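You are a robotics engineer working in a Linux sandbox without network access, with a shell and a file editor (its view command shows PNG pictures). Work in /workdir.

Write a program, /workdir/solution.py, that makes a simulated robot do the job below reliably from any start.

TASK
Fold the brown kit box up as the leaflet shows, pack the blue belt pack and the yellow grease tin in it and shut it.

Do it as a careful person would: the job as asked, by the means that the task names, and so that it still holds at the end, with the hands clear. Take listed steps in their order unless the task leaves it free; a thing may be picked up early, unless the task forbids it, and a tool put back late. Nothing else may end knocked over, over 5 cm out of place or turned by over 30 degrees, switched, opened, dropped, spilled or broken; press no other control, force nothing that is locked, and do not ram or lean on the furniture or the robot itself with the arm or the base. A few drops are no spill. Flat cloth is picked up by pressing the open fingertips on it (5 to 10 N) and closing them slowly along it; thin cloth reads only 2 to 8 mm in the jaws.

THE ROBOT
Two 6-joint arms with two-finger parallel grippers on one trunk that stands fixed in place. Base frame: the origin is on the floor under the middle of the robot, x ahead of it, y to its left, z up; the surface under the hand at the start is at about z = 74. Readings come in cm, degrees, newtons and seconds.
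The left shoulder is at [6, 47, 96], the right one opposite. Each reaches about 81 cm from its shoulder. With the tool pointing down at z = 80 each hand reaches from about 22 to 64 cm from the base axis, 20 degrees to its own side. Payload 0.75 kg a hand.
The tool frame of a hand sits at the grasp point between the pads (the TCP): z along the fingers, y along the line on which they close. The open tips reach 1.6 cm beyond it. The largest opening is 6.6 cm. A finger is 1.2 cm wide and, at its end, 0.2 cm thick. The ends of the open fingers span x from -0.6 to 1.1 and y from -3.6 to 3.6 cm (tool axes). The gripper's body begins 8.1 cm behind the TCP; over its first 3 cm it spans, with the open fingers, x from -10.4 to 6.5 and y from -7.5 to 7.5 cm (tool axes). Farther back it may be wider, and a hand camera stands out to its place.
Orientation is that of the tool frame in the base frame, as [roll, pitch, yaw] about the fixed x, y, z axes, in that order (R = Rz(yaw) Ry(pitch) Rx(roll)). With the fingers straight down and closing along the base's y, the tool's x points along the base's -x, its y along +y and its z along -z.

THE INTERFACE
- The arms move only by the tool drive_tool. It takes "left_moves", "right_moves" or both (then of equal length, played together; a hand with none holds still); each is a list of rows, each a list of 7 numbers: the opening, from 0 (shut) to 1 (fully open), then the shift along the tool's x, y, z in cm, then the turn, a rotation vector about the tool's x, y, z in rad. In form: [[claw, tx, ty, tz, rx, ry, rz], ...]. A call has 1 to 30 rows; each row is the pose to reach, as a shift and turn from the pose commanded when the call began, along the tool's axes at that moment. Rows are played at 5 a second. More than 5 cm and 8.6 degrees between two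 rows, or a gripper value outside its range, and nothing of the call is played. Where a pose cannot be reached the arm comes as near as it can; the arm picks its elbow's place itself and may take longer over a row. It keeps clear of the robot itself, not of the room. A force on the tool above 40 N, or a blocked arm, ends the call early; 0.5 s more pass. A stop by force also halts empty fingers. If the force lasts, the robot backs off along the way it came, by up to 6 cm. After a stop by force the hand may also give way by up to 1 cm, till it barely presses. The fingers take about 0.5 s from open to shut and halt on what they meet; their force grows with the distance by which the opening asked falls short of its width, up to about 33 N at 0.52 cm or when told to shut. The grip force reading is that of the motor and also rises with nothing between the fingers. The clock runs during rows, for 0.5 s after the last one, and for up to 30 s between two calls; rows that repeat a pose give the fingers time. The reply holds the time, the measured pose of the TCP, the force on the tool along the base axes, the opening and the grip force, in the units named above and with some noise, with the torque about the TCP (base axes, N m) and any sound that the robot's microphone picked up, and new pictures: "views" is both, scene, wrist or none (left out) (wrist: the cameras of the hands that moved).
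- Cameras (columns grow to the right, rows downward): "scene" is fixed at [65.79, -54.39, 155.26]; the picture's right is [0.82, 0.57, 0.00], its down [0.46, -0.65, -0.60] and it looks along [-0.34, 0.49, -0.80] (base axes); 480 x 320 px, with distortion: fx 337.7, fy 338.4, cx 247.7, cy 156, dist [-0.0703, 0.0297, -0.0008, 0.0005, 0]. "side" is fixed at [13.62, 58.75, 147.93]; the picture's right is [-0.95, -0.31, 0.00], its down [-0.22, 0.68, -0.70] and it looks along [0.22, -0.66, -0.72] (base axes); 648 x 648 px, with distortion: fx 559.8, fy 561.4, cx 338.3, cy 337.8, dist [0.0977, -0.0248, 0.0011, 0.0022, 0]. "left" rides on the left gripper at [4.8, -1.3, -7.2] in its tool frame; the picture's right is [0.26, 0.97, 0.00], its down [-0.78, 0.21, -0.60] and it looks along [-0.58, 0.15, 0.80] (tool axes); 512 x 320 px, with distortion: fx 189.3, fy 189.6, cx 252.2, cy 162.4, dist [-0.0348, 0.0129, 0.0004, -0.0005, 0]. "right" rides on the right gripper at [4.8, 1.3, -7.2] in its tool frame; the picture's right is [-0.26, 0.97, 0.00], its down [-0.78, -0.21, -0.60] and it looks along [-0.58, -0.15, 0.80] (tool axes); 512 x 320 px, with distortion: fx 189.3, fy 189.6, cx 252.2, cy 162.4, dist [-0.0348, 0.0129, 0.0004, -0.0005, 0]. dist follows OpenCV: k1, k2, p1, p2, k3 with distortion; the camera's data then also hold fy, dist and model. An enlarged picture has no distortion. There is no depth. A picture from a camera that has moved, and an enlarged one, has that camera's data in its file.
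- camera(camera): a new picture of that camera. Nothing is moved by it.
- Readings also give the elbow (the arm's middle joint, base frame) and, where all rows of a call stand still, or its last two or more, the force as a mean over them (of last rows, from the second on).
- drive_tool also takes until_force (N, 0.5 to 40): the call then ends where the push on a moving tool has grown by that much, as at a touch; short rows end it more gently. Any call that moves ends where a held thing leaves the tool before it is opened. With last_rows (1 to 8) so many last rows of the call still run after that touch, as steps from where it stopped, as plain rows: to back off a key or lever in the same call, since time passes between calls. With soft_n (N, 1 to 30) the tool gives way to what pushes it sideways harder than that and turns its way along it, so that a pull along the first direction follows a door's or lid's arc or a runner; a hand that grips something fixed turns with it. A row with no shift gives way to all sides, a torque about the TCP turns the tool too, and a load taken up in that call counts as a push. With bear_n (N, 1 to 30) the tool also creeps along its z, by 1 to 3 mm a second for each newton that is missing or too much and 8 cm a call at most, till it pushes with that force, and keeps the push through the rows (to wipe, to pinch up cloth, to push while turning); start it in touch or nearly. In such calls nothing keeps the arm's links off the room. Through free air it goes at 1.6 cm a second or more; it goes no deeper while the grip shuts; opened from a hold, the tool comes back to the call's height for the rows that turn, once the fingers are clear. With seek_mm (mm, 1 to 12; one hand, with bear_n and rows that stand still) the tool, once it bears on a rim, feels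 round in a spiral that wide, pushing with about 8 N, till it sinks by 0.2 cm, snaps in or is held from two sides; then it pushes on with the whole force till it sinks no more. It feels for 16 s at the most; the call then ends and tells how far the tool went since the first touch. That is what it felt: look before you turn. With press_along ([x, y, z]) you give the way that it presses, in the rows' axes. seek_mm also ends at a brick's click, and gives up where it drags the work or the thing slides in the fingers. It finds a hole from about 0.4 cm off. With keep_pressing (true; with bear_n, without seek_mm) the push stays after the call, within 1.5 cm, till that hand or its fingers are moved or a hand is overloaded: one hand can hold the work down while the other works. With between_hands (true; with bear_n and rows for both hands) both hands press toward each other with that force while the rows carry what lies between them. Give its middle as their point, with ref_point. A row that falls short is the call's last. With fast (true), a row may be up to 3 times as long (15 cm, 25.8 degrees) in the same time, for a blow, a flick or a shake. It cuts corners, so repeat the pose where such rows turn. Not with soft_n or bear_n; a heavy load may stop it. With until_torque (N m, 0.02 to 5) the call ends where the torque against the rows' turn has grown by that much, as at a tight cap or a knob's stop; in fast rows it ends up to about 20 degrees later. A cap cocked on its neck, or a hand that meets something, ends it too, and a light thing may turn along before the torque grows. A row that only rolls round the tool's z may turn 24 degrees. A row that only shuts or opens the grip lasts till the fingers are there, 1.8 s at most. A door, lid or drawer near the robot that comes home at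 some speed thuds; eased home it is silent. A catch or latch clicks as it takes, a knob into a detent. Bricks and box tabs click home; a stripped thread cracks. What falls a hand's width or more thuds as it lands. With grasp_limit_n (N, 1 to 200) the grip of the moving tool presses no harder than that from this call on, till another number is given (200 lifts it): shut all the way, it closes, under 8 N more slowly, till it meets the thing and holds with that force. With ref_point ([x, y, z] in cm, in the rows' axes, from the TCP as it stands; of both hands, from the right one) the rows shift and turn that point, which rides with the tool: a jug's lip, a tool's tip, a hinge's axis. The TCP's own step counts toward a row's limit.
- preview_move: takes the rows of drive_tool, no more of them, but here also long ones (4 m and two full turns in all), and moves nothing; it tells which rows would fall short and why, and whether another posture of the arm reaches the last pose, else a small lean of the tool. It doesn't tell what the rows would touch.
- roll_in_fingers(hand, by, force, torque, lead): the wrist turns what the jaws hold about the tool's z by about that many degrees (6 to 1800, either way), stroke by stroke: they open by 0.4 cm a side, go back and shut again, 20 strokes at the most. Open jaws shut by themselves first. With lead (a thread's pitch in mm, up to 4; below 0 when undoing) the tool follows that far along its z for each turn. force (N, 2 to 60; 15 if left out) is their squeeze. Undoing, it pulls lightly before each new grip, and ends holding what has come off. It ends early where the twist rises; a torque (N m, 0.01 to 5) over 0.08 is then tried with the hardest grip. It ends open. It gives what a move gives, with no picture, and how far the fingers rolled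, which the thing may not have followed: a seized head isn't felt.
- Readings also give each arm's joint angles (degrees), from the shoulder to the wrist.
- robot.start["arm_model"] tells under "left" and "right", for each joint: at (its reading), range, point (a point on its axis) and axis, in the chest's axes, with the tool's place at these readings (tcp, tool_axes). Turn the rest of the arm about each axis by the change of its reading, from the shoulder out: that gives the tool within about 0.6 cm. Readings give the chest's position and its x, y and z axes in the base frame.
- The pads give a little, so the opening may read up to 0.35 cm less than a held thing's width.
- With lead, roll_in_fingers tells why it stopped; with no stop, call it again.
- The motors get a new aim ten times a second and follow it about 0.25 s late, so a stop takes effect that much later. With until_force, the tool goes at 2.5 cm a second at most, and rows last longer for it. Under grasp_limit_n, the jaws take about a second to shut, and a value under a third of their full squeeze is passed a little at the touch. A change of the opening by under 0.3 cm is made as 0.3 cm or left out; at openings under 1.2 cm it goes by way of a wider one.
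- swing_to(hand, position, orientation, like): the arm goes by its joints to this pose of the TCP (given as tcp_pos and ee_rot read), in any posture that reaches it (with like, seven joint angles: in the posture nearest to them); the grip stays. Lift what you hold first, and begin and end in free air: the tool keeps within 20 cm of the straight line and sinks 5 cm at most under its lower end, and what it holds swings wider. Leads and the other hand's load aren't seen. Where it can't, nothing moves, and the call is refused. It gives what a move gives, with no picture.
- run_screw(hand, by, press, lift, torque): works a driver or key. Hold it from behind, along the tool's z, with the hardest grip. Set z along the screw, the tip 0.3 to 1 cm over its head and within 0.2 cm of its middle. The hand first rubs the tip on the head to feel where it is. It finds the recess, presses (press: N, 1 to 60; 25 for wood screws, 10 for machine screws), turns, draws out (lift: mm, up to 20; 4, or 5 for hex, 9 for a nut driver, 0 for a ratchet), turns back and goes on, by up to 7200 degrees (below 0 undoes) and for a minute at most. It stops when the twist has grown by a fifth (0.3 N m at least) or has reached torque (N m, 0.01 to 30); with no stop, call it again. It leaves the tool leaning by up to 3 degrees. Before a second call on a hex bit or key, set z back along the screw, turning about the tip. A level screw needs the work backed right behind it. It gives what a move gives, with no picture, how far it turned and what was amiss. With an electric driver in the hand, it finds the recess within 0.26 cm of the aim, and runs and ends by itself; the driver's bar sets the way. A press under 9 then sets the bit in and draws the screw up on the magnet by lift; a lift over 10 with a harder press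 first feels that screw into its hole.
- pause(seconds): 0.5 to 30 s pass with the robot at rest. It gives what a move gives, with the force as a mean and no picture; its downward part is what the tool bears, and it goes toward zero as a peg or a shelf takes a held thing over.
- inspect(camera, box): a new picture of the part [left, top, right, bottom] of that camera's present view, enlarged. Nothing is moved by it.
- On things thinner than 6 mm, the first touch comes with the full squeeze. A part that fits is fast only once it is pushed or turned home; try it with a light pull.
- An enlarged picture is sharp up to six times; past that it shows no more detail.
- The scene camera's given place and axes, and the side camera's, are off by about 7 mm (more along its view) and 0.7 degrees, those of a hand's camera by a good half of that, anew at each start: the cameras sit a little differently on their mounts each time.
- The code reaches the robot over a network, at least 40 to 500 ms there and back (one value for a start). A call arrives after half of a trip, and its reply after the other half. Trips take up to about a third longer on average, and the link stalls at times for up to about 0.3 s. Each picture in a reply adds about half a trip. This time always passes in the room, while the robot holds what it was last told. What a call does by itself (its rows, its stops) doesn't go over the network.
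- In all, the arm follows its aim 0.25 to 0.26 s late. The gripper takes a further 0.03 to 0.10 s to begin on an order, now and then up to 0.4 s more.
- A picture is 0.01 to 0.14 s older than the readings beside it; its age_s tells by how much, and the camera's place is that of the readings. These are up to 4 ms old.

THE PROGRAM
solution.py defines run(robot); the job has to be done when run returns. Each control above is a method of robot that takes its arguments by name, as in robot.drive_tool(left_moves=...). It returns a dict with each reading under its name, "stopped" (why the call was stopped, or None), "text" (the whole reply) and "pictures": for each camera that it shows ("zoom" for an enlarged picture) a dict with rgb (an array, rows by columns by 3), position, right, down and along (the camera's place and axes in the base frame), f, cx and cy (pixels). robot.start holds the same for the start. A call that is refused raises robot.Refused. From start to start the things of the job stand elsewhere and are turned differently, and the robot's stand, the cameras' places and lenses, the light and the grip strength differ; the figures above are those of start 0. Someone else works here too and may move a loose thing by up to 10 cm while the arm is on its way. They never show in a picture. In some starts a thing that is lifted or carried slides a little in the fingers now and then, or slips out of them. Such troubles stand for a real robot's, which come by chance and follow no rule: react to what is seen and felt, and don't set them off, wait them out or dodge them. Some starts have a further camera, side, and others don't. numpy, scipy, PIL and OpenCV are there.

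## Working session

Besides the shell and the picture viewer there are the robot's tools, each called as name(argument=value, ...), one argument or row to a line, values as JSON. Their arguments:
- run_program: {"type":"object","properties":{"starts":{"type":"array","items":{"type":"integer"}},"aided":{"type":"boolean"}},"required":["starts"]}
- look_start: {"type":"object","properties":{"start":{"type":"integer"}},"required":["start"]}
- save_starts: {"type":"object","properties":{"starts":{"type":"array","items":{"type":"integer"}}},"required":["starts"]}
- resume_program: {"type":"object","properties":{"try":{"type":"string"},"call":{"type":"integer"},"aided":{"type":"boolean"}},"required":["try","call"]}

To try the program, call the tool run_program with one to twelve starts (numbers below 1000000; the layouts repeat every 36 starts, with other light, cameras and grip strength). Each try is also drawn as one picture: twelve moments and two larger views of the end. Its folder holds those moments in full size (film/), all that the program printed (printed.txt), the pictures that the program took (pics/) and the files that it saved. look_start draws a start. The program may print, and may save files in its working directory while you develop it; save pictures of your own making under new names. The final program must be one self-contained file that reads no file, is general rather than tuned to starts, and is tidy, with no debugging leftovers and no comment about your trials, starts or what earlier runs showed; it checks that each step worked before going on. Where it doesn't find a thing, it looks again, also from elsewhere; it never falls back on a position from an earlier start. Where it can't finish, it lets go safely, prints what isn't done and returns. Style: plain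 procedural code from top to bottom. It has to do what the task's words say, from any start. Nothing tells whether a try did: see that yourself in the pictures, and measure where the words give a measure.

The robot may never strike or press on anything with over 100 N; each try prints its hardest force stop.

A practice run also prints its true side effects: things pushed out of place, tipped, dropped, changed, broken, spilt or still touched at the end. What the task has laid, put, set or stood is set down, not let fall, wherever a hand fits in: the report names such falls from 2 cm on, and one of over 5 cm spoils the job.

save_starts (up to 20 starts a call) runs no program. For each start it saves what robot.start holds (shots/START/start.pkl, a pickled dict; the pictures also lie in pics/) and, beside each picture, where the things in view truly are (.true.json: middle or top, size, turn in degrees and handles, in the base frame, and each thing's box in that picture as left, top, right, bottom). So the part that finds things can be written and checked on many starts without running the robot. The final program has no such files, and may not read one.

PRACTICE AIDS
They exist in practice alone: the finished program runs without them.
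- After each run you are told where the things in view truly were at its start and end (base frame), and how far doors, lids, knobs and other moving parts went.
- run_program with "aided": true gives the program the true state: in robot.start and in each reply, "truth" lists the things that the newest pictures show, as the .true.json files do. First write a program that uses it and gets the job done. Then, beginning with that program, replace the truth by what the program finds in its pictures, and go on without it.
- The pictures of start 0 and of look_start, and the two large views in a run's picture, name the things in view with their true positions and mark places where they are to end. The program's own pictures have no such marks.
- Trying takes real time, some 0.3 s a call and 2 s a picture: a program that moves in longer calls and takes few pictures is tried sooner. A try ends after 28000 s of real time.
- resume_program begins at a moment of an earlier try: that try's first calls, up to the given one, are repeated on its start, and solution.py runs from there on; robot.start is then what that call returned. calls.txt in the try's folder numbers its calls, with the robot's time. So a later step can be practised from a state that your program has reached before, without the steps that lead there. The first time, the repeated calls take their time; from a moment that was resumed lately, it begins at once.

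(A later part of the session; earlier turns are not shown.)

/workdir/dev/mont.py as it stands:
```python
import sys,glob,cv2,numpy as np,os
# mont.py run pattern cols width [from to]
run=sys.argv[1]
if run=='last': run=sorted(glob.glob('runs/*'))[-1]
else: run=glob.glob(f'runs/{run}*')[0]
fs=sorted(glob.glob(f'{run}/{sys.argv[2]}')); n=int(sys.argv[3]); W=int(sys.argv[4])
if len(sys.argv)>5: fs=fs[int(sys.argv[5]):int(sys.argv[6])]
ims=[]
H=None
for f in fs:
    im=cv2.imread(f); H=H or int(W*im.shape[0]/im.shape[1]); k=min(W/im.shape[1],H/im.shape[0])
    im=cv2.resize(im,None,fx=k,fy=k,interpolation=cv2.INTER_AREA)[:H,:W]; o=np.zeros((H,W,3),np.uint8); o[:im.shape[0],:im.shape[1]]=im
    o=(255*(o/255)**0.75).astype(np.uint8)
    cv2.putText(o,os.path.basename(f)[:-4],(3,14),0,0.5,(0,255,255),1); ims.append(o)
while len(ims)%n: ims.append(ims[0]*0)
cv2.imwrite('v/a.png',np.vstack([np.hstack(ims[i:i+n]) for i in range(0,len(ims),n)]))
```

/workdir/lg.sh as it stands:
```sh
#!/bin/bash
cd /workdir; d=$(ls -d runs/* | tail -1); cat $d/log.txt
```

resume_program(
  try="037_start25",
  call=291,
  aided=true,
)

```text
start 25: the program ran to its end; ended at 720 s after 35 calls; force stops 0; side effects: none; picture: runs/038_start25/film.png
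truly, at the start (base frame, cm): brown kit box middle [39.1, 0.1, 74.1], turned 5.0 degrees; blue belt pack middle [40.2, -23.3, 75.0], turned -13.0 degrees; brown kit box inside top [39.1, 0.2, 74.3], turned 5.0 degrees; yellow grease tin middle [42.7, -32.7, 75.0], turned 32.0 degrees; brown kit box back wall middle [38.2, 10.3, 74.1], turned to -0.0 degrees (shut 90.0, open 0.0); brown kit box left side middle [27.4, -1.0, 74.1], turned to 0.0 degrees (shut 90.0, open 0.0); brown kit box left back ear middle [26.4, 9.2, 74.1], turned to 0.0 degrees (shut 90.0, open 0.0); brown kit box front wall middle [40.1, -10.2, 74.1], turned to -0.0 degrees (shut 90.0, open 0.0); brown kit box lid middle [37.3, 20.1, 74.1], turned to 0.0 degrees (shut 90.0, open 0.0); brown kit box right side middle [50.9, 1.2, 74.1], turned to 0.0 degrees (shut 90.0, open 0.0); brown kit box right back ear middle [49.9, 11.4, 74.1], turned to 0.0 degrees (shut 90.0, open 0.0); brown kit box left front ear middle [28.3, -11.2, 74.1], turned to -0.0 degrees (shut 90.0, open 0.0); brown kit box left lid wing middle [26.5, 19.4, 74.1], turned to 0.0 degrees (shut 90.0, open 0.0); brown kit box wall top middle [40.4, -13.2, 74.1], turned to -0.0 degrees (shut 90.0, open 0.0); brown kit box inner wall middle [40.6, -16.1, 74.1], turned to -0.0 degrees (shut 90.0, open 0.0); brown kit box right lid wing middle [47.9, 21.4, 74.1], turned to 0.0 degrees (shut 90.0, open 0.0)
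truly, at the end (base frame, cm): brown kit box middle [42.3, -5.9, 74.1], turned 6.0 degrees; blue belt pack middle [38.9, -5.8, 75.3], turned -85.0 degrees; brown kit box inside top [42.3, -5.7, 74.3], turned 6.0 degrees; yellow grease tin middle [45.6, -5.3, 75.3], turned 125.0 degrees; brown kit box lid flap middle [39.8, 19.9, 80.6], turned to 100.9 degrees (shut 90.0, open 0.0); brown kit box left lid wing middle [31.7, 12.9, 79.1], turned to 89.1 degrees (shut 90.0, open 0.0); brown kit box left front ear middle [36.8, -13.8, 76.8], turned to 89.6 degrees (shut 90.0, open 0.0); brown kit box lid middle [40.4, 13.8, 77.0], turned to -2.7 degrees (shut 90.0, open 0.0); brown kit box wall top middle [43.0, -13.2, 79.5], turned to 89.5 degrees (shut 90.0, open 0.0); brown kit box front wall middle [43.0, -13.5, 76.8], turned to 89.5 degrees (shut 90.0, open 0.0); brown kit box right lid wing middle [48.9, 14.5, 79.1], turned to 93.3 degrees (shut 90.0, open 0.0); brown kit box inner wall middle [43.0, -12.8, 76.8], turned to 89.7 degrees (shut 90.0, open 0.0); brown kit box left side middle [33.1, -6.8, 76.8], turned to 89.2 degrees (shut 90.0, open 0.0); brown kit box right front ear middle [49.2, -12.6, 76.8], turned to 89.6 degrees (shut 90.0, open 0.0); brown kit box back wall middle [41.3, 4.3, 74.8], turned to 14.9 degrees (shut 90.0, open 0.0); brown kit box left back ear middle [35.3, 1.1, 76.8], turned to 84.1 degrees (shut 90.0, open 0.0)
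truly, parts that move: brown kit box back wall turns from 90 (shut) to 0 (open) degrees: -0 at the start, -0 to 63.6 on the way, 14.9 at the end; brown kit box left side turns from 90 (shut) to 0 (open) degrees: 0 at the start, 0 to 89.3 on the way, 89.2 at the end; brown kit box left back ear turns from 90 (shut) to 0 (open) degrees: 0 at the start, 0 to 87.7 on the way, 84.1 at the end; brown kit box front wall turns from 90 (shut) to 0 (open) degrees: -0 at the start, -0 to 90.5 on the way, 89.5 at the end; brown kit box lid turns from 90 (shut) to 0 (open) degrees: 0 at the start, -4.1 to 13.8 on the way, -2.7 at the end; brown kit box right side turns from 90 (shut) to 0 (open) degrees: 0 at the start, 0 to 89.3 on the way, 89.2 at the end; brown kit box right back ear turns from 90 (shut) to 0 (open) degrees: 0 at the start, 0 to 87.7 on the way, 84.7 at the end; brown kit box left front ear turns from 90 (shut) to 0 (open) degrees: -0 at the start, -0 to 90 on the way, 89.6 at the end
```

```bash
cd /workdir; ./lg.sh | cut -c1-200;  python3 dev/mont.py last 'pics/*zoom.png' 2 640
```

```text
[42.3 -6.1  0.1]
=90 BW=19 LID=-2 LW=89 RW=93 FL=100
MARK 672.1 =90 BW=19 LID=-2 LW=89 RW=93 FL=100
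0 [ 0. 30. 18.] [ 0.12 -0.07  0.25] =90 BW=19 LID=-2 LW=89 RW=93 FL=100 [42.3, -6.0, 74.1] 0 []
1 [ 0. 27.  9.] [-0.12  0.14 -0.19] =90 BW=19 LID=-2 LW=89 RW=93 FL=100 [42.3, -6.0, 74.1] 0 []
2 [ 0.  22.   4.5] [-0.1  -0.01 -0.02] =90 BW=9 LID=-4 LW=89 RW=93 FL=120 [42.3, -6.0, 74.1] 0 []
3 [ 0.   19.57  6.09] [-0.05 -0.18  0.41] =90 BW=15 LID=-3 LW=89 RW=93 FL=101 [42.3, -6.0, 74.1] 0 []
4 [ 0.   17.13  9.47] [-0.04 -0.25  0.41] =90 BW=15 LID=-3 LW=89 RW=93 FL=101 [42.3, -6.0, 74.1] 0 []
5 [ 0.   14.39 11.6 ] [-0.05 -0.34  0.64] =90 BW=15 LID=-3 LW=89 RW=93 FL=101 [42.3, -6.0, 74.1] 0 []
6 [ 0.   11.2  12.96] [-0.18 -0.25  0.09] =90 BW=15 LID=-3 LW=89 RW=93 FL=101 [42.3, -6.0, 74.1] 0 []
7 [ 0.    8.18 13.41] [-0.16 -0.25  0.01] =90 BW=15 LID=-3 LW=89 RW=93 FL=101 [42.3, -6.0, 74.1] 0 []
8 [ 0.    5.51 13.18] [-0.45 -0.38  0.11] =90 BW=15 LID=-3 LW=89 RW=93 FL=101 [42.3, -6.0, 74.1] 0 []
9 [ 0.    3.95 12.56] [-0.4  -0.32  0.03] =90 BW=15 LID=-3 LW=89 RW=93 FL=101 [42.3, -6.0, 74.1] 0 []
10 [ 0.    2.78 11.81] [-0.4  -0.31 -0.08] =90 BW=15 LID=-3 LW=89 RW=93 FL=101 [42.3, -6.0, 74.1] 0 []
11 [ 0.    1.75 10.87] [-0.27 -0.21 -0.08] =90 BW=15 LID=-3 LW=89 RW=93 FL=101 [42.3, -6.0, 74.1] 0 []
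12 [0.   0.9  9.76] [-0.12 -0.15 -0.12] =90 BW=15 LID=-3 LW=89 RW=93 FL=101 [42.3, -6.0, 74.1] 0 []
13 [0.   0.25 8.53] [-0.19 -0.19 -0.2 ] =90 BW=15 LID=-3 LW=89 RW=93 FL=101 [42.3, -6.0, 74.1] 0 []
14 [ 0.   -0.1   7.47] [-0.17 -0.19 -0.21] =90 BW=15 LID=-3 LW=89 RW=93 FL=101 [42.3, -6.0, 74.1] 0 []
15 [ 0.   -0.27  6.64] [-0.18 -0.15 -0.21] =90 BW=15 LID=-3 LW=89 RW=93 FL=101 [42.3, -6.0, 74.1] 0 []
16 [ 0.   -0.35  5.81] [-0.19 -0.16 -0.29] =90 BW=15 LID=-3 LW=89 RW=93 FL=101 [42.3, -6.0, 74.1] 0 []
6 =90 BW=15 LID=-3 LW=89 RW=93 FL=101 []
12 =90 BW=15 LID=-3 LW=89 RW=93 FL=101 []
20 =90 BW=15 LID=-3 LW=89 RW=93 FL=101 []
20 =90 BW=15 LID=-3 LW=89 RW=93 FL=101 []
  T end [42.3, -5.9, 74.1] 6.0 0 LS=89 RS=89? LF=90 RF=90 LB=84 RB=85? FW=90 WT=90 IW=90 BW=15 LID=-3 LW=89 RW=93 FL=101
  T end [42.3, -5.9, 74.1] 6.0 0 LS=89 RS=89? LF=90 RF=90 LB=84 RB=85? FW=90 WT=90 IW=90 BW=15 LID=-3 LW=89 RW=93 FL=101
```

```bash
cd /workdir && ls -la && ls src dev runs | head -120 && wc -l src/*.py && cat mk.sh lg.sh
```

```text
total 96
drwxr-xr-x 10 agent agent  4096 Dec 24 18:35 .
drwxr-xr-x 22 root  root   4096 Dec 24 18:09 ..
drwxr-xr-x  2 agent agent  4096 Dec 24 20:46 __pycache__
drwxr-xr-x  2 agent agent  4096 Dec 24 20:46 dev
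-rwxr-xr-x  1 agent agent    69 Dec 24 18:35 lg.sh
-rwxr-xr-x  1 agent agent   112 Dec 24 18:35 mk.sh
drwxr-xr-x  2 agent agent  4096 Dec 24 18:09 pics
drwxr-xr-x 38 agent agent  4096 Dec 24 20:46 runs
drwxr-xr-x 38 agent agent  4096 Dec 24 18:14 shots
-rw-r--r--  1 agent agent 47354 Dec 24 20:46 solution.py
drwxr-xr-x  2 agent agent  4096 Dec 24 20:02 src
drwxr-xr-x  3 agent agent  4096 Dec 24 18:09 start0
drwxr-xr-x  2 agent agent  4096 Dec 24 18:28 v
dev:
devlib.py
e1.py
e10.py
e11.py
e12.py
e13.py
e14.py
e15.py
e16.py
e17.py
e18.py
e19.py
e2.py
e20.py
e21.py
e22.py
e23.py
e24.py
e25.py
e3.py
e4.py
e5.py
e6.py
e7.py
e8.py
e9.py
geo.py
kin.py
lib0.py
lib1.py
mont.py
off.py
ortho.py
sheet.py
summ.py
t1.py
t10.py
t11.py
t12.py
t13.py
t14.py
t2.py
t3.py
t4.py
t5.py
t6.py
t7.py
t8.py
t9.py
util.py

runs:
003_start2
004_start3
005_start4
006_start23
007_start8
008_start23
009_start25
010_start25
011_start25
012_start25
013_start25
014_start25
015_start25
016_start25
017_start25
018_start25
019_start25
020_start25
021_start25
022_start25
023_start25
024_start25
025_start25
026_start25
027_start25
028_start25
029_start25
030_start25
031_start25
032_start25
033_start25
034_start25
035_start25
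036_start25
037_start25
038_start25

src:
a_base.py
b_box.py
c_move.py
d_see.py
e_plan.py
f_shift.py
g_fold.py
  141 src/a_base.py
   78 src/b_box.py
  130 src/c_move.py
   48 src/d_see.py
  300 src/e_plan.py
   63 src/f_shift.py
  146 src/g_fold.py
  906 total
#!/bin/bash
cd /workdir; cat src/[a-y]_*.py dev/devlib.py "$@" > solution.py; python3 -m py_compile solution.py
#!/bin/bash
cd /workdir; d=$(ls -d runs/* | tail -1); cat $d/log.txt
```

```bash
cd /workdir && cat src/a_base.py src/b_box.py src/c_move.py src/d_see.py
```

```text
"""Fold the kit box, pack the belt pack and the grease tin in it, and shut it.

Lengths are in cm. The box frame has its origin under the middle of the box's
floor, x toward the right side wall, y toward the lid and z up.
"""
import re
from itertools import product
from types import SimpleNamespace

import cv2
import numpy as np
from scipy.ndimage import map_coordinates
from scipy.optimize import least_squares
from scipy.spatial import cKDTree
from scipy.spatial.transform import Rotation

TABLE = 74.0
HANDS = ("left", "right")
SIGN = {"left": -1, "right": 1}
OTHER = {"left": "right", "right": "left"}
UP = np.array([0.0, 0.0, 1.0])

now = SimpleNamespace()  # all that is known of the robot and the work


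class Trouble(Exception):
    """A step that could not be done."""


# ---------------------------------------------------------------- small geometry

def vec(*values):
    return np.array(values, float)


def unit(v):
    v = np.asarray(v, float)
    return v / np.linalg.norm(v)


def cross(a, b):
    return np.array([a[1] * b[2] - a[2] * b[1], a[2] * b[0] - a[0] * b[2], a[0] * b[1] - a[1] * b[0]])


def turn(rotvec):
    return cv2.Rodrigues(np.asarray(rotvec, float))[0]


def rotvec_of(R):
    return Rotation.from_matrix(R).as_rotvec()


def rot_y(a):
    c, s = np.cos(a), np.sin(a)
    return np.array([[c, 0, s], [0, 1, 0], [-s, 0, c]])


def rot_z(a):
    c, s = np.cos(a), np.sin(a)
    return np.array([[c, -s, 0], [s, c, 0], [0, 0, 1]])


def frame(z, y):
    """Axes with this z, and y as near to the given one as can be."""
    z = unit(z)
    y = unit(np.asarray(y, float) - z * (z @ y))
    return np.column_stack([cross(y, z), y, z])


def leaning(tilt, heading):
    """A direction that leans from straight down toward a heading (degrees)."""
    t, h = np.radians([tilt, heading])
    return vec(np.sin(t) * np.cos(h), np.sin(t) * np.sin(h), -np.cos(t))


# ---------------------------------------------------------------- the arms' geometry

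UPPER, BEND, FORE, HAND = 30.585, np.arctan2(5.955, 30), 30.0, 19.97
Q_LOW = np.radians([-175, -104, 2, -175, -105, -175])
Q_HIGH = np.radians([175, 70, 178, 175, 126, 175])
OPENING = 6.6
TIP = vec(0.25, 0, 1.6)  # the end of the shut fingers, in tool axes


def shoulder(hand):
    return vec(6, -47 * SIGN[hand], 96)


def links(hand, q):
    """The TCP, the tool's axes, and a point and an axis for each joint."""
    s, base = SIGN[hand], shoulder(hand)
    waist = rot_z(s * q[0])
    elbow = base + waist @ rot_y(q[1] + BEND)[:, 2] * UPPER
    fore = waist @ rot_y(q[1] + q[2])
    wrist = elbow + fore[:, 2] * FORE
    rolled = fore @ rot_z(s * q[3])
    R = rolled @ rot_y(q[4]) @ rot_z(s * q[5])
    points = np.array([base, base, elbow, wrist, wrist, wrist])
    axes = np.array([s * UP, waist[:, 1], waist[:, 1], s * fore[:, 2], rolled[:, 1], s * R[:, 2]])
    return wrist + R[:, 2] * HAND, R, points, axes


def forward(hand, q):
    return links(hand, q)[:2]


def inverse(hand, p, R, like=None):
    """The joint angles for a pose (the wrist as in `like`, else bent down), or None."""
    s = SIGN[hand]
    w = p - R[:, 2] * HAND - shoulder(hand)
    d = np.linalg.norm(w)
    if d > UPPER + FORE - 0.01 or d < 8:
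        return None
    waist = np.arctan2(w[1], w[0])
    lift = np.arccos(w[2] / d) - np.arccos((UPPER ** 2 + d * d - FORE ** 2) / (2 * UPPER * d)) - BEND
    elbow = np.pi + BEND - np.arccos((UPPER ** 2 + FORE ** 2 - d * d) / (2 * UPPER * FORE))
    M = (rot_z(waist) @ rot_y(lift + elbow)).T @ R
    ways = [vec(s * waist, lift, elbow, s * np.arctan2(k * M[1, 2], k * M[0, 2]),
                k * np.arccos(np.clip(M[2, 2], -1, 1)), s * np.arctan2(k * M[2, 1], -k * M[2, 0]))
            for k in ((1,) if like is None else (1, -1))]
    return ways[0] if like is None else min(ways, key=lambda q: np.abs(q - like).sum())


def joint_torques(hand, q, force, at=TIP):
    """What a force (N) at a point of the tool asks of each joint (N m)."""
    p, R, points, axes = links(hand, q)
    return np.cross(axes, p + R @ at - points) @ force / 100


def weight_torques(hand, q):
    """What the arm's own weight puts on each joint (N m)."""
    _, R, points, axes = links(hand, q)
    base, elbow, wrist = points[0], points[2], points[3]
    masses = [(0.8, base + 0.7 * (elbow - base), 2), (0.8, elbow + 0.55 * (wrist - elbow), 3),
              (0.85, wrist + R @ vec(-1, 0, 8.5), 6)]
    torque = np.zeros(6)
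    for mass, centre, carried_by in masses:
        torque[:carried_by] -= np.cross(axes, centre - points)[:carried_by, 2] * mass * 0.0981
    return torque


# ---------------------------------------------------------------- the box's geometry

CARD = 0.3  # the card's thickness


def make_panels():
    """Each panel of the flat blank: what it hangs on, its crease, the way out from it, its outline."""
    panels = {}

    def add(name, parent, pivot, out, outline):
        outline = np.array(outline, float)
        if np.sum(outline[:, 0] * np.roll(outline[:, 1], -1) - outline[:, 1] * np.roll(outline[:, 0], -1)) < 0:
            outline = outline[::-1]
        panels[name] = SimpleNamespace(parent=parent, pivot=vec(*pivot, CARD / 2), out=vec(*out, 0),
                                       axis=vec(out[1], -out[0], 0), outline=outline)

    def strip(y0, x0, y1, x1):
        return [(x0, y0), (x1, y1), (-x1, y1), (-x0, y0)]

    add("floor", None, (0, 0), (0, 1), strip(-7.66, 9.15, 7.65, 9.15))
    add("front", "floor", (0, -7.66), (0, -1), strip(-7.66, 9.25, -12.96, 9.25))
    add("top", "front", (0, -12.96), (0, -1), strip(-12.96, 8.9, -13.64, 8.9))
    add("inner", "top", (0, -13.64), (0, -1), strip(-13.64, 8.87, -18.85, 8.6))
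    add("back", "floor", (0, 7.65), (0, 1), strip(7.65, 9.2, 12.96, 9.2))
    add("lid", "back", (0, 12.96), (0, 1), strip(12.96, 8.75, 27.25, 8.75))
    add("flap", "lid", (0, 27.25), (0, 1), strip(27.25, 8.25, 31.7, 7.05))
    ear = [(9.55, 7.32), (14.32, 7.32), (14.32, 11.27), (13.3, 13.25), (9.55, 13.25)]
    wing = [(8.7, 13.5), (9.65, 13.73), (10.53, 14.3), (11.43, 15.27), (12.38, 16.73), (13.25, 18.48),
            (13.25, 24.8), (8.7, 26.6)]
    for s in (1, -1):
        add(("side", s), "floor", (9.15 * s, 0), (s, 0),
            [(9.15 * s, -7.32), (14.5 * s, -7.32), (14.5 * s, 7.32), (9.15 * s, 7.32)])
        for end in (1, -1):
            add(("ear", s, end), ("side", s), (11.9 * s, 7.32 * end), (0, end), [(x * s, y * end) for x, y in ear])
        add(("wing", s), "lid", (8.7 * s, 20), (s, 0), [(x * s, y) for x, y in wing])
    return panels


PANELS = make_panels()


def chain(name):
    """A panel and all that it hangs on."""
    return [name] + chain(PANELS[name].parent) if name else []


def placements(angles):
    """For each panel the turn and shift that take it from the flat blank to its folded place."""
    placed = {"floor": (np.eye(3), np.zeros(3))}
    for name, panel in PANELS.items():
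        if panel.parent:
            R, t = placed[panel.parent]
            fold = turn(panel.axis * np.radians(angles[name]))
            placed[name] = R @ fold, t + R @ (panel.pivot - fold @ panel.pivot)
    return placed


def box_axes(pose=None):
    x, y, yaw = now.box if pose is None else pose
    return rot_z(yaw), vec(x, y, TABLE)


def world(x, y, z):
    """A point of the box frame in the base frame."""
    R, t = box_axes()
    return t + R @ vec(x, y, z)


def way(x, y, z):
    """A direction of the box frame in the base frame."""
    return box_axes()[0] @ vec(x, y, z)


def in_box(p):
    R, t = box_axes()
    return (p - t) @ R


# ---------------------------------------------------------------- moving the arms

STIFFNESS = vec(100, 265, 227, 100, 95, 15)  # N m per rad
SAG = np.radians([0, 0.145, 0.17, 0.6, 1.0, 1.0])  # rad per N m of the arm's weight
STICK = np.radians([0.22, 0.75, 0.42, 0.15, 0.11, 0.33])  # how far friction holds each joint back


def read_joints(hand):
    """The motors' angles, taken from the TCP's reading since that has more digits."""
    r = now.reading
    rough = np.radians(np.delete(r[hand + "_joint angles"], 2))
    R = Rotation.from_euler("xyz", r[hand + "_ee_rot"], degrees=True).as_matrix()
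    fine = inverse(hand, np.array(r[hand + "_tcp_pos"], float), R, rough)
    return fine if fine is not None and np.abs(fine - rough).max() < 0.005 else rough


def true_joints(hand):
    return read_joints(hand) + now.arm[hand].offset


def tip_at(hand, side=0):
    """Where the end of the fingers is: their middle, or the finger on one side."""
    p, R = forward(hand, true_joints(hand))
    return p + R @ (TIP + vec(0, side * now.reading[hand + "_gripper_width"] / 2, 0))


def take_over(hand):
    """Start following an arm from where it rests; a swing on the spot makes its commanded pose known."""
    arm = now.arm[hand]
    q = read_joints(hand)
    p, R = forward(hand, q - SAG * weight_torques(hand, q))
    now.reading = now.robot.swing_to(hand=hand, position=p.tolist(),
                                     orientation=Rotation.from_matrix(R).as_euler("xyz", degrees=True).tolist())
    arm.commanded = p, R
    arm.q = true_joints(hand)
    arm.grip = min(1.0, now.reading[hand + "_gripper_width"] / (OPENING - 0.05))
    arm.drift = np.zeros(6)
    arm.push = np.zeros(3)


def step(q, grip, push=(0, 0, 0)):
    """One row of a path: joint angles, the opening (0 to 1) and a force to exert."""
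    return SimpleNamespace(q=q, grip=grip, push=np.asarray(push, float))


def pose_for(tip, R, grip, side=0):
    return tip - R @ (TIP + vec(0, side * grip * OPENING / 2, 0)), R


def line(hand, stops, pace=1.0, start=None):
    """Rows along straight lines through stops: (TCP, axes, opening) or with a force as a fourth."""
    arm = now.arm[hand]
    last = start or step(arm.q, arm.grip, arm.push)
    q, grip, push = last.q, last.grip, last.push
    p, R = forward(hand, q)
    path = []
    for p1, R1, grip1, *force in stops:
        push1 = np.asarray(force[0], float) if force else np.zeros(3)
        swing = rotvec_of(R.T @ R1)
        n = int(max(np.linalg.norm(p1 - p) / pace, np.degrees(np.linalg.norm(swing)) / min(6, 5 * pace),
                    np.linalg.norm(push1 - push) / 4, abs(grip1 - grip) / 0.3) - 1e-3) + 1
        for k in np.arange(1, n + 1) / n:
            q = inverse(hand, p + k * (p1 - p), R @ turn(k * swing), q)
            if q is None:
                raise Trouble("the %s hand can't reach" % hand)
            path.append(step(q, grip + k * (grip1 - grip), push + k * (push1 - push)))
        p, R, grip, push = p1, R1, grip1, push1
    return path


def glide(hand, q1, grip, start=None):
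    """Rows along a straight line in the joints."""
    q0 = start.q if start else now.arm[hand].q
    poses = [forward(hand, q0 + k * (q1 - q0)) for k in np.linspace(0, 1, 9)]
    far = max(np.linalg.norm(a[0] - b[0]) for a, b in zip(poses, poses[1:])) * 8
    wide = max(np.linalg.norm(rotvec_of(a[1].T @ b[1])) for a, b in zip(poses, poses[1:])) * 8
    n = int(max(far / 3.0, np.degrees(wide) / 6.5)) + 1
    return [step(q0 + k * (q1 - q0), grip) for k in np.arange(1, n + 1) / n]


def aims(hand, path):
    """The poses to command so that the soft, sticking joints follow a path."""
    arm = now.arm[hand]
    out, q, drift = [], arm.q, arm.drift
    for row in path:
        load = joint_torques(hand, row.q, row.push) / STIFFNESS
        drift = np.clip(drift + (row.q - q) / np.radians(0.1), -1, 1)
        q = row.q
        out.append((*forward(hand, q - arm.offset - SAG * weight_torques(hand, q) + STICK * drift + load), drift))
    return out


def play(paths, rest=1, views="none", carrying=False, **options):
    """Play paths of one or both hands together; `rest` more rows let them settle."""
    count = max(len(path) for path in paths.values()) + rest
    paths = {hand: path + path[-1:] * (count - len(path)) for hand, path in paths.items()}
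    wanted = {hand: aims(hand, path) for hand, path in paths.items()}
    rows = []
    before = {hand: now.arm[hand].commanded for hand in paths}
    for i in range(count):
        shifts = {h: (wanted[h][i][0] - before[h][0], rotvec_of(before[h][1].T @ wanted[h][i][1])) for h in paths}
        n = int(max(max(np.linalg.norm(d) / 4.8, np.degrees(np.linalg.norm(w)) / 8.3) for d, w in shifts.values())) + 1
        for k in np.arange(1, n + 1) / n:
            rows.append((i, {h: (before[h][0] + k * d, before[h][1] @ turn(k * w)) for h, (d, w) in shifts.items()}))
        before = rows[-1][1]
    for first in range(0, len(rows), 30):
        part = rows[first:first + 30]
        moves = {}
        for hand, path in paths.items():
            p0, R0 = now.arm[hand].commanded
            moves[hand + "_moves"] = [[float(np.clip(path[i].grip, 0, 1)), *(R0.T @ (poses[hand][0] - p0)).tolist(),
                                       *rotvec_of(R0.T @ poses[hand][1]).tolist()] for i, poses in part]
        now.reading = now.robot.drive_tool(**moves, views=views if first + 30 >= len(rows) else "none", **options)
        if now.reading["stopped"]:
            why = now.reading["stopped"]
            for hand in paths:
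                take_over(hand)
            if "left the tool" in why and not carrying:  # card that slides between the fingers counts as held
                i = part[min(int(re.search(r"\d+", why).group()), len(part)) - 1][0]
                return play({hand: path[i:] for hand, path in paths.items()}, 0, views, **options)
            now.reading["stopped"] = why
            return False
        i, poses = part[-1]
        for hand, path in paths.items():
            arm = now.arm[hand]
            arm.commanded, arm.drift = poses[hand], wanted[hand][i][2]
            arm.q, arm.grip, arm.push = path[i].q, path[i].grip, path[i].push
    return True


# ---------------------------------------------------------------- seeing the box

def project(cam, points):
    """Pixels of points that are given in the camera's axes."""
    z = np.maximum(points[..., 2], 0.5)
    x, y = points[..., 0] / z, points[..., 1] / z
    if cam.get("dist") is not None:
        k1, k2, p1, p2, k3 = cam["dist"]
        r2 = np.minimum(x * x + y * y, 4)
        k = 1 + r2 * (k1 + r2 * (k2 + r2 * k3))
        x, y = x * k + 2 * p1 * x * y + p2 * (r2 + 2 * x * x), y * k + p1 * (r2 + 2 * y * y) + 2 * p2 * x * y
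    return np.stack([cam["f"] * x + cam["cx"], cam.get("fy", cam["f"]) * y + cam["cy"]], -1)


def given_pose(cam):
    return np.array(cam["position"], float), np.column_stack([cam["right"], cam["down"], cam["along"]])


def sample(image, pixels):
    return map_coordinates(image, [pixels[..., 1], pixels[..., 0]], order=1, mode="nearest")


def make_rim():
    """Points along the cut edges of the blank: their panel, place and outward normal."""
    slot = vec(3.27, -7.25, 3.27, -6.8, 6.95, -6.8, 6.95, -7.25).reshape(4, 2)
    loops = [(name, panel.outline) for name, panel in PANELS.items()]
    loops += [("floor", slot), ("floor", (slot * (-1, 1))[::-1])]
    rim = []
    for index, (name, loop) in enumerate(loops):
        for a, b in zip(loop, np.roll(loop, -1, 0)):
            length = np.linalg.norm(b - a)
            along = (b - a) / length
            out = vec(along[1], -along[0])
            for t in np.arange(0.3, length - 0.2, 0.45):
                p = a + along * t
                beyond = tuple(map(float, p + 0.1 * out))
                joined = index < len(PANELS) and any(
                    cv2.pointPolygonTest(other.outline.astype(np.float32), beyond, False) >= 0
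                    for key, other in PANELS.items() if key != name)
                tab = name == "inner" and out[1] < -0.9 and 3.3 < abs(p[0]) < 6.9
                if not joined and not (tab and not 3.7 < abs(p[0]) < 6.5):
                    rim.append((list(PANELS).index(name), [*(p + 0.3 * tab * out), CARD / 2], [*out, 0]))
    return [np.array(column) for column in zip(*rim)]


RIM_PANEL, RIM_POINT, RIM_OUT = make_rim()
```

```bash
cd /workdir && cat src/e_plan.py src/f_shift.py
```

```text
# ---------------------------------------------------------------- finding room for the hands

FINGER_BALLS = vec(0.25, 0.3, 0.4, 0.75, 0.2, 0.7, -1.8, 1.4, 0.2, 1.2, -5, 2.2).reshape(-1, 4)
BODY_BALLS = np.array([(0, y, -9.6, 2.2) for y in (-5.5, -2.7, 0, 2.7, 5.5)]
                      + [(-8.6, 0, -11.5, 3), (-4.5, 0, -12.5, 2.5), (0, 0, -13, 3.6), (0, 0, -17, 3.2)])
HOLD_FORCE = 18
PLATE = vec(17, 83.5)  # the front and the top of the plate that the arms stand on


def balls(hand, q, grip):
    """An arm as balls (x, y, z, radius); the first six are the fingers."""
    p, R, points, _ = links(hand, q)
    finger = FINGER_BALLS + (0, grip * OPENING / 2, 0, 0)
    local = np.vstack([finger, finger * (1, -1, 1, 1), [(4.8, 1.3 * SIGN[hand], -8.2, 1.8)], BODY_BALLS])
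    local[:, :3] = p + local[:, :3] @ R.T
    along = np.linspace(0, 1, 7)[:, None]
    return np.vstack([local, np.column_stack([points[3] + along * (points[2] - points[3]), np.full(7, 3.3)])])


def gap_between(a, b):
    d = a[:, None, :3] - b[None, :, :3]
    return (np.sqrt((d * d).sum(2)) - a[:, None, 3] - b[None, :, 3]).min()


def room_gap(b):
    """How far an arm's balls stay from the table, the robot's plate, the leaflet and the loose things."""
    c, r = b[:, :3], b[:, 3]
    gaps = [(c[:, 2] - r - TABLE)[6:], np.hypot(np.maximum(c[:, 0] - PLATE[0], 0),
                                                np.maximum(c[:, 2] - PLATE[1], 0)) - r]
    if now.leaflet is not None:
        local = (c - now.leaflet.foot) @ now.leaflet.axes
        outside = np.column_stack([np.abs(local[:, 0]) - 21.5, local[:, 1] - 29, local[:, 2]])
        gaps.append(np.linalg.norm(np.maximum(outside, 0), axis=1) - r - 0.5)
    for thing in now.things.values():
        local = np.abs((c - thing.centre) @ rot_z(thing.yaw)) - thing.size / 2
        gaps.append(np.linalg.norm(np.maximum(local, 0), axis=1) - r + 0.3)
    return min(g.min() for g in gaps)


def make_patches():
    """Points spread over each panel."""
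    patches = {}
    for name, panel in PANELS.items():
        low, high = panel.outline.min(0), panel.outline.max(0)
        x, y = (np.linspace(a + 0.01, b - 0.01, int((b - a) / 0.8) + 2) for a, b in zip(low, high))
        patches[name] = np.array([(u, v, CARD / 2) for u in x for v in y
                                  if cv2.pointPolygonTest(panel.outline.astype(np.float32), (u, v), True) > -0.3])
    return patches


PATCHES = make_patches()


def card_trees(bends=None):
    """The raised card with some creases changed: all of it, and the part that those creases don't move."""
    bends = bends or {}
    placed = placements({**now.angles, **bends})
    R, t = box_axes()
    trees = []
    for skip in ((), bends):
        points = np.vstack([PATCHES[name] @ A.T + b for name, (A, b) in placed.items()
                            if not set(chain(name)) & set(skip)])
        trees.append(cKDTree(np.vstack([points[points[:, 2] > 0.7], (0, 0, -99)]) @ R.T + t))
    return trees


def card_gap(b, trees, fingers=0):
    """How far an arm's balls stay from the card; with fingers=1 these may touch what is being bent."""
    return min((trees[0].query(b[6:, :3])[0] - b[6:, 3]).min(),
               (trees[fingers].query(b[:6, :3])[0] - b[:6, 3]).min() + 0.6)


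def joint_cost(q):
    """How awkward a posture is: 0 when easy, infinite when out of the question."""
    if q is None:
        return np.inf
    margin = min(np.degrees(np.minimum(q - Q_LOW, Q_HIGH - q).min()) - 7, np.degrees(q[4]) - 18, np.degrees(q[2]) - 30)
    if margin < 0:
        return np.inf
    return max(0, 1 - margin / 18) + 0.1 * max(0, abs(q[3]) - 1) + 0.05 * abs(q[5])


def stop(tip, R, grip, side=0, push=(0, 0, 0), bends=None):
    """A place for a fingertip, with the tool's axes and a force to exert, all in the box frame."""
    return SimpleNamespace(tip=np.asarray(tip, float), R=R, grip=grip, side=side, push=vec(*push), bends=bends,
                           wait=0)


def in_world(s):
    R, t = box_axes()
    return (*pose_for(t + R @ s.tip, R @ s.R, s.grip, s.side), s.grip, R @ s.push)


def tip_drop(R):
    """How far a fingertip's lowest corner lies under its middle."""
    return 0.62 * abs(R[2, 0]) + 0.1 * abs(R[2, 1]) + 0.04


def tightness(gap, enough):
    return np.inf if gap < 0 else 2 * max(0, 1 - gap / enough) ** 2


def rate(hand, stops, trees, fingers):
    """The cost of passing through stops, and the balls that the arm sweeps."""
    qs = [inverse(hand, *in_world(s)[:2]) for s in stops]
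    cost = max(joint_cost(q) for q in qs)
    if not np.isfinite(cost) or np.abs(np.diff(qs + qs[-1:], axis=0)).max() > 1.5:
        return np.inf, None
    swept = [balls(hand, q, s.grip) for q, s in zip(qs, stops)]
    gap = min(min(room_gap(b), min(card_gap(b, t, fingers) for t in states)) for b, states in zip(swept, trees))
    for q, s in zip(qs, stops):
        if np.linalg.norm(s.push) > 5:  # the robot keeps clear of itself where the arm is told to be
            swept.append(balls(hand, q + joint_torques(hand, q, way(*s.push)) / STIFFNESS, s.grip))
    return cost + tightness(gap, 2.0), np.vstack(swept)


def hold_stops(hand, places):
    """Ways in which a hand's shut fingers may press on one of these places, with the places' costs."""
    yaw, held = now.box[2], now.arm[hand].hold
    for x, y, cost in places:
        if held and (x, y) == tuple(held.tip[:2]):
            yield held, cost - 0.5
        out = world(x, y, 0) - shoulder(hand)
        for tilt, aside in [(8, 0)] + [(t, a) for t in (20, 32, 44) for a in (-45, -20, 0, 20, 45)]:
            z = leaning(tilt, np.degrees(np.arctan2(out[1], out[0]) - yaw) + aside)
            for spin in (-90, -45, 0, 45, 90):
                R = frame(z, rot_z(np.arctan2(out[1], out[0]) - yaw)[:, 1]) @ rot_z(np.radians(spin))
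                yield stop((x, y, CARD + tip_drop(R)), R, 0), cost + tilt / 120


def choose(ways, places):
    """The best pair of a way to work (cost, stops) for one hand and a place to hold for the other."""
    cache = {}

    def trees_of(s):
        key = tuple((s.bends or {}).items())
        if key not in cache:
            cache[key] = card_trees(s.bends)
        return cache[key]

    best = SimpleNamespace(cost=np.inf)
    for hand in HANDS:
        works = []
        for cost, stops in ways:
            keys = [s for s in stops if s.bends is not None]
            more, swept = rate(hand, keys, [[trees_of(s)] for s in keys], 1)
            if cost + more < best.cost:
                works.append((cost + more, stops, swept))
        if not works:
            continue
        works = sorted(works, key=lambda w: w[0])[:30]
        holds = []
        for s, cost in hold_stops(OTHER[hand], places):
            more, swept = rate(OTHER[hand], [s], [list(cache.values())], 0)
            if np.isfinite(more):
                holds.append((cost + more, s, swept))
        holds.sort(key=lambda h: h[0])
        for cost, stops, swept in works:
            for more, s, held in holds:
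                if cost + more >= best.cost:
                    break
                twist = max(abs(cross(w.tip - s.tip, w.push)[2]) for w in stops) / 50
                if cost + more + twist >= best.cost:
                    continue
                gap = gap_between(swept, held)
                total = cost + more + twist + tightness(gap - 1.5, 3.0)
                if total < best.cost:
                    best = SimpleNamespace(cost=total, hand=hand, stops=stops, hold=s, gap=gap)
    return best


def rest_joints(hand, x=32, y=34, z=97):
    return inverse(hand, vec(x, -y * SIGN[hand], z), frame(-UP, vec(0, 1, 0)))


def path_gap(hand, path, trees):
    """How close a path comes to anything, the other arm included."""
    other = now.arm[OTHER[hand]]
    beside = balls(OTHER[hand], other.q, other.grip)
    gap = np.inf
    for row in path:
        b = balls(hand, row.q, row.grip)
        gap = min(gap, gap_between(b, beside) - 1, room_gap(b), card_gap(b, trees), b[:6, 2].min() - TABLE - 1)
    return gap


def ways_out(hand, q, grip):
    """Short paths from a posture up into free air."""
    p, R = forward(hand, q)
    start = step(q, grip)
    for height in (0, 4, 8, 12, 17):
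        for direction in (UP, -R[:, 2]) if height else (UP,):
            try:
                path = [start] + line(hand, [(p + direction * height, R, grip)], 2.0, start)
            except Trouble:
                continue
            if min(np.minimum(row.q - Q_LOW, Q_HIGH - row.q).min() for row in path) > 0.02:
                yield path


def route(hand, q, grip):
    """A path to a posture that keeps clear of everything, as far as its two ends allow."""
    arm = now.arm[hand]
    trees = card_trees()
    ends = []
    for q_end, grip_end in ((arm.q, arm.grip), (q, grip)):
        paths = list(ways_out(hand, q_end, grip_end))
        allowed = min(1.0, path_gap(hand, paths[0], trees)) - 0.15 if paths else 0
        ends.append([(path, max(0, allowed - path_gap(hand, path, trees))) for path in paths]
                    or [([step(q_end, grip_end)], 0)])
    vias = [None] + [rest_joints(hand, *place) for place in ((34, 22, 97), (32, 34, 97), (30, 40, 106))]
    options = sorted(((len(a) + len(b) + 40 * (ca + cb) + 12 * i, i, m, n) for m, (a, ca) in enumerate(ends[0])
                      for n, (b, cb) in enumerate(ends[1]) for i in range(len(vias))))
    best = np.inf, None
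    for cost, i, m, n in options:
        if cost >= best[0]:
            break
        up, down = ends[0][m][0], ends[1][n][0][::-1]
        across = glide(hand, vias[i], grip, up[-1]) if i else []
        across += glide(hand, down[0].q, grip, (across or up)[-1])
        cost += 40 * max(0, 1.5 - path_gap(hand, up[-1:] + across[::2] + across[-1:], trees))
        if cost < best[0]:
            best = cost, up[1:] + across + down[1:]
    return best[1]


def travel(hand, q, grip, **options):
    """Move through free air to a posture and check that the arm got there."""
    done = play({hand: route(hand, q, grip)}, **options)
    if not done or np.linalg.norm(forward(hand, true_joints(hand))[0] - forward(hand, q)[0]) > 2:
        raise Trouble("the %s arm was held up on its way" % hand)


def approach(hand, s, above=1.5, **options):
    p, R, grip, _ = in_world(s)
    q = inverse(hand, p + UP * above, R)
    if q is None:
        raise Trouble("the %s hand can't reach" % hand)
    travel(hand, q, grip, **options)


def follow(hand, stops, pace=0.8, **options):
    """Work along stops that are given in the box frame; where it is to wait, push till the finger is there."""
    def go(path, **more):
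        if not play({hand: path}, **more):
            raise Trouble("the %s hand was stopped: %s" % (hand, now.reading["stopped"]))

    path = []
    for s in stops:
        path += line(hand, [in_world(s)], pace, path[-1] if path else None)
        if s.wait:
            go(path)
            last, path = path[-1], []
            way_on = unit(last.push)
            for _ in range(s.wait):
                short = (world(*s.tip) - tip_at(hand, s.side)) @ way_on
                last = step(last.q, last.grip, last.push + np.clip(3 * short, -2, 3) * way_on)
                go([last], rest=2)
                upd(); log('    wait',round(short,2),round(np.linalg.norm(last.push),1),angs())
    if path:
        go(path, **options)


def bearing(hand, push=(0, 0, 0)):
    """Rows for the holding hand to bear down, and to push sideways as well."""
    arm = now.arm[hand]
    return line(hand, [(*forward(hand, arm.q), arm.grip, way(*push) - HOLD_FORCE * UP)])


def let_go(hand):
    """Ease off, and lift the fingers from what they pressed on."""
    arm = now.arm[hand]
    if arm.hold:
        p, R = forward(hand, true_joints(hand))
        arm.hold = None
        play({hand: line(hand, [(p + UP * 0.1, R, arm.grip), (p + UP * 1.6, R, arm.grip)])}, rest=0)


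def retire(hand):
    let_go(hand)
    if np.abs(now.arm[hand].q - rest_joints(hand)).max() > 0.01:
        travel(hand, rest_joints(hand), 1, rest=0)


def set_up(ways, places):
    """Choose how to do a piece of work, and have the other hand hold the card down for it."""
    plan = choose(list(ways), places)
    if not np.isfinite(plan.cost):
        raise Trouble("there is no room for both hands")
    holder = OTHER[plan.hand]
    if now.arm[holder].hold is not plan.hold:
        let_go(holder)
        retire(plan.hand)
        approach(holder, plan.hold)
        follow(holder, [plan.hold], 0.5, rest=0)
        play({holder: bearing(holder)})
        now.arm[holder].hold = plan.hold
    return plan


# ---------------------------------------------------------------- sliding the box

DRAG_FORCE = 11


def drag(goal):
    """Both hands press on the card and slide it toward a pose."""
    start = now.box.copy()
    ys = [-5, 0, 5, 10.3, 16, 21, 25] + [-10.3, -16] * (now.angles["front"] < 5)
    places = [(x, y, 0) for x in (-5, 0, 5) for y in ys]
    poses = [start + k * (goal - start) for k in (0, 0.5, 1)]
    options = {}
    trees = card_trees()
    for hand in HANDS:
        options[hand] = []
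        for s, cost in hold_stops(hand, places):
            costs, swept = [], []
            for pose in poses:
                now.box = pose
                more, b = rate(hand, [s], [[trees if pose is poses[0] else card_trees_far]], 0)
                costs.append(more); swept.append(b)
                if not np.isfinite(more):
                    break
            now.box = start
            if np.isfinite(max(costs)):
                options[hand].append((cost + max(costs), s, swept))
        options[hand] = sorted(options[hand], key=lambda o: o[0])[:120]
    best = np.inf, None, None
    for (ca, a, sa), (cb, b, sb) in product(options["left"], options["right"]):
        cost = ca + cb + 25 / (np.linalg.norm(a.tip - b.tip) + 0.1)
        if cost < best[0]:
            cost += tightness(min(gap_between(u, v) for u, v in zip(sa, sb)) - 1.5, 3)
            best = min(best, (cost, a, b), key=lambda o: o[0])
    if not np.isfinite(best[0]):
        raise Trouble("no drag")
    holds = dict(zip(HANDS, best[1:]))
    log('drag',best[0],best[1].tip,best[2].tip)
    for hand in HANDS:
        let_go(hand)
    for hand in HANDS:
        retire(hand)
    for hand in HANDS:
        approach(hand, holds[hand], rest=0)
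        follow(hand, [holds[hand]], 0.5, rest=0)
        now.arm[hand].hold = holds[hand]
    paths = {}
    far = max(np.linalg.norm((box_axes(goal)[0] - box_axes(start)[0]) @ s.tip + vec(*(goal - start)[:2], 0)) for s in holds.values())
    for hand, s in holds.items():
        poses = []
        for k in np.linspace(0, 1, int(far / 0.6) + 2):
            now.box = start + k * (goal - start)
            poses.append(in_world(s))
        slide = unit(poses[-1][0] - poses[0][0] + 1e-6)
        paths[hand] = line(hand, [(*poses[0][:3], -DRAG_FORCE * UP)]
                           + [(p, R, 0, DRAG_FORCE * (0.45 * slide - UP)) for p, R, _, _ in poses], 0.9)
    play(paths, rest=2)
    for hand in HANDS:
        let_go(hand)


card_trees_far = [cKDTree([[0, 0, -99]])] * 2
```

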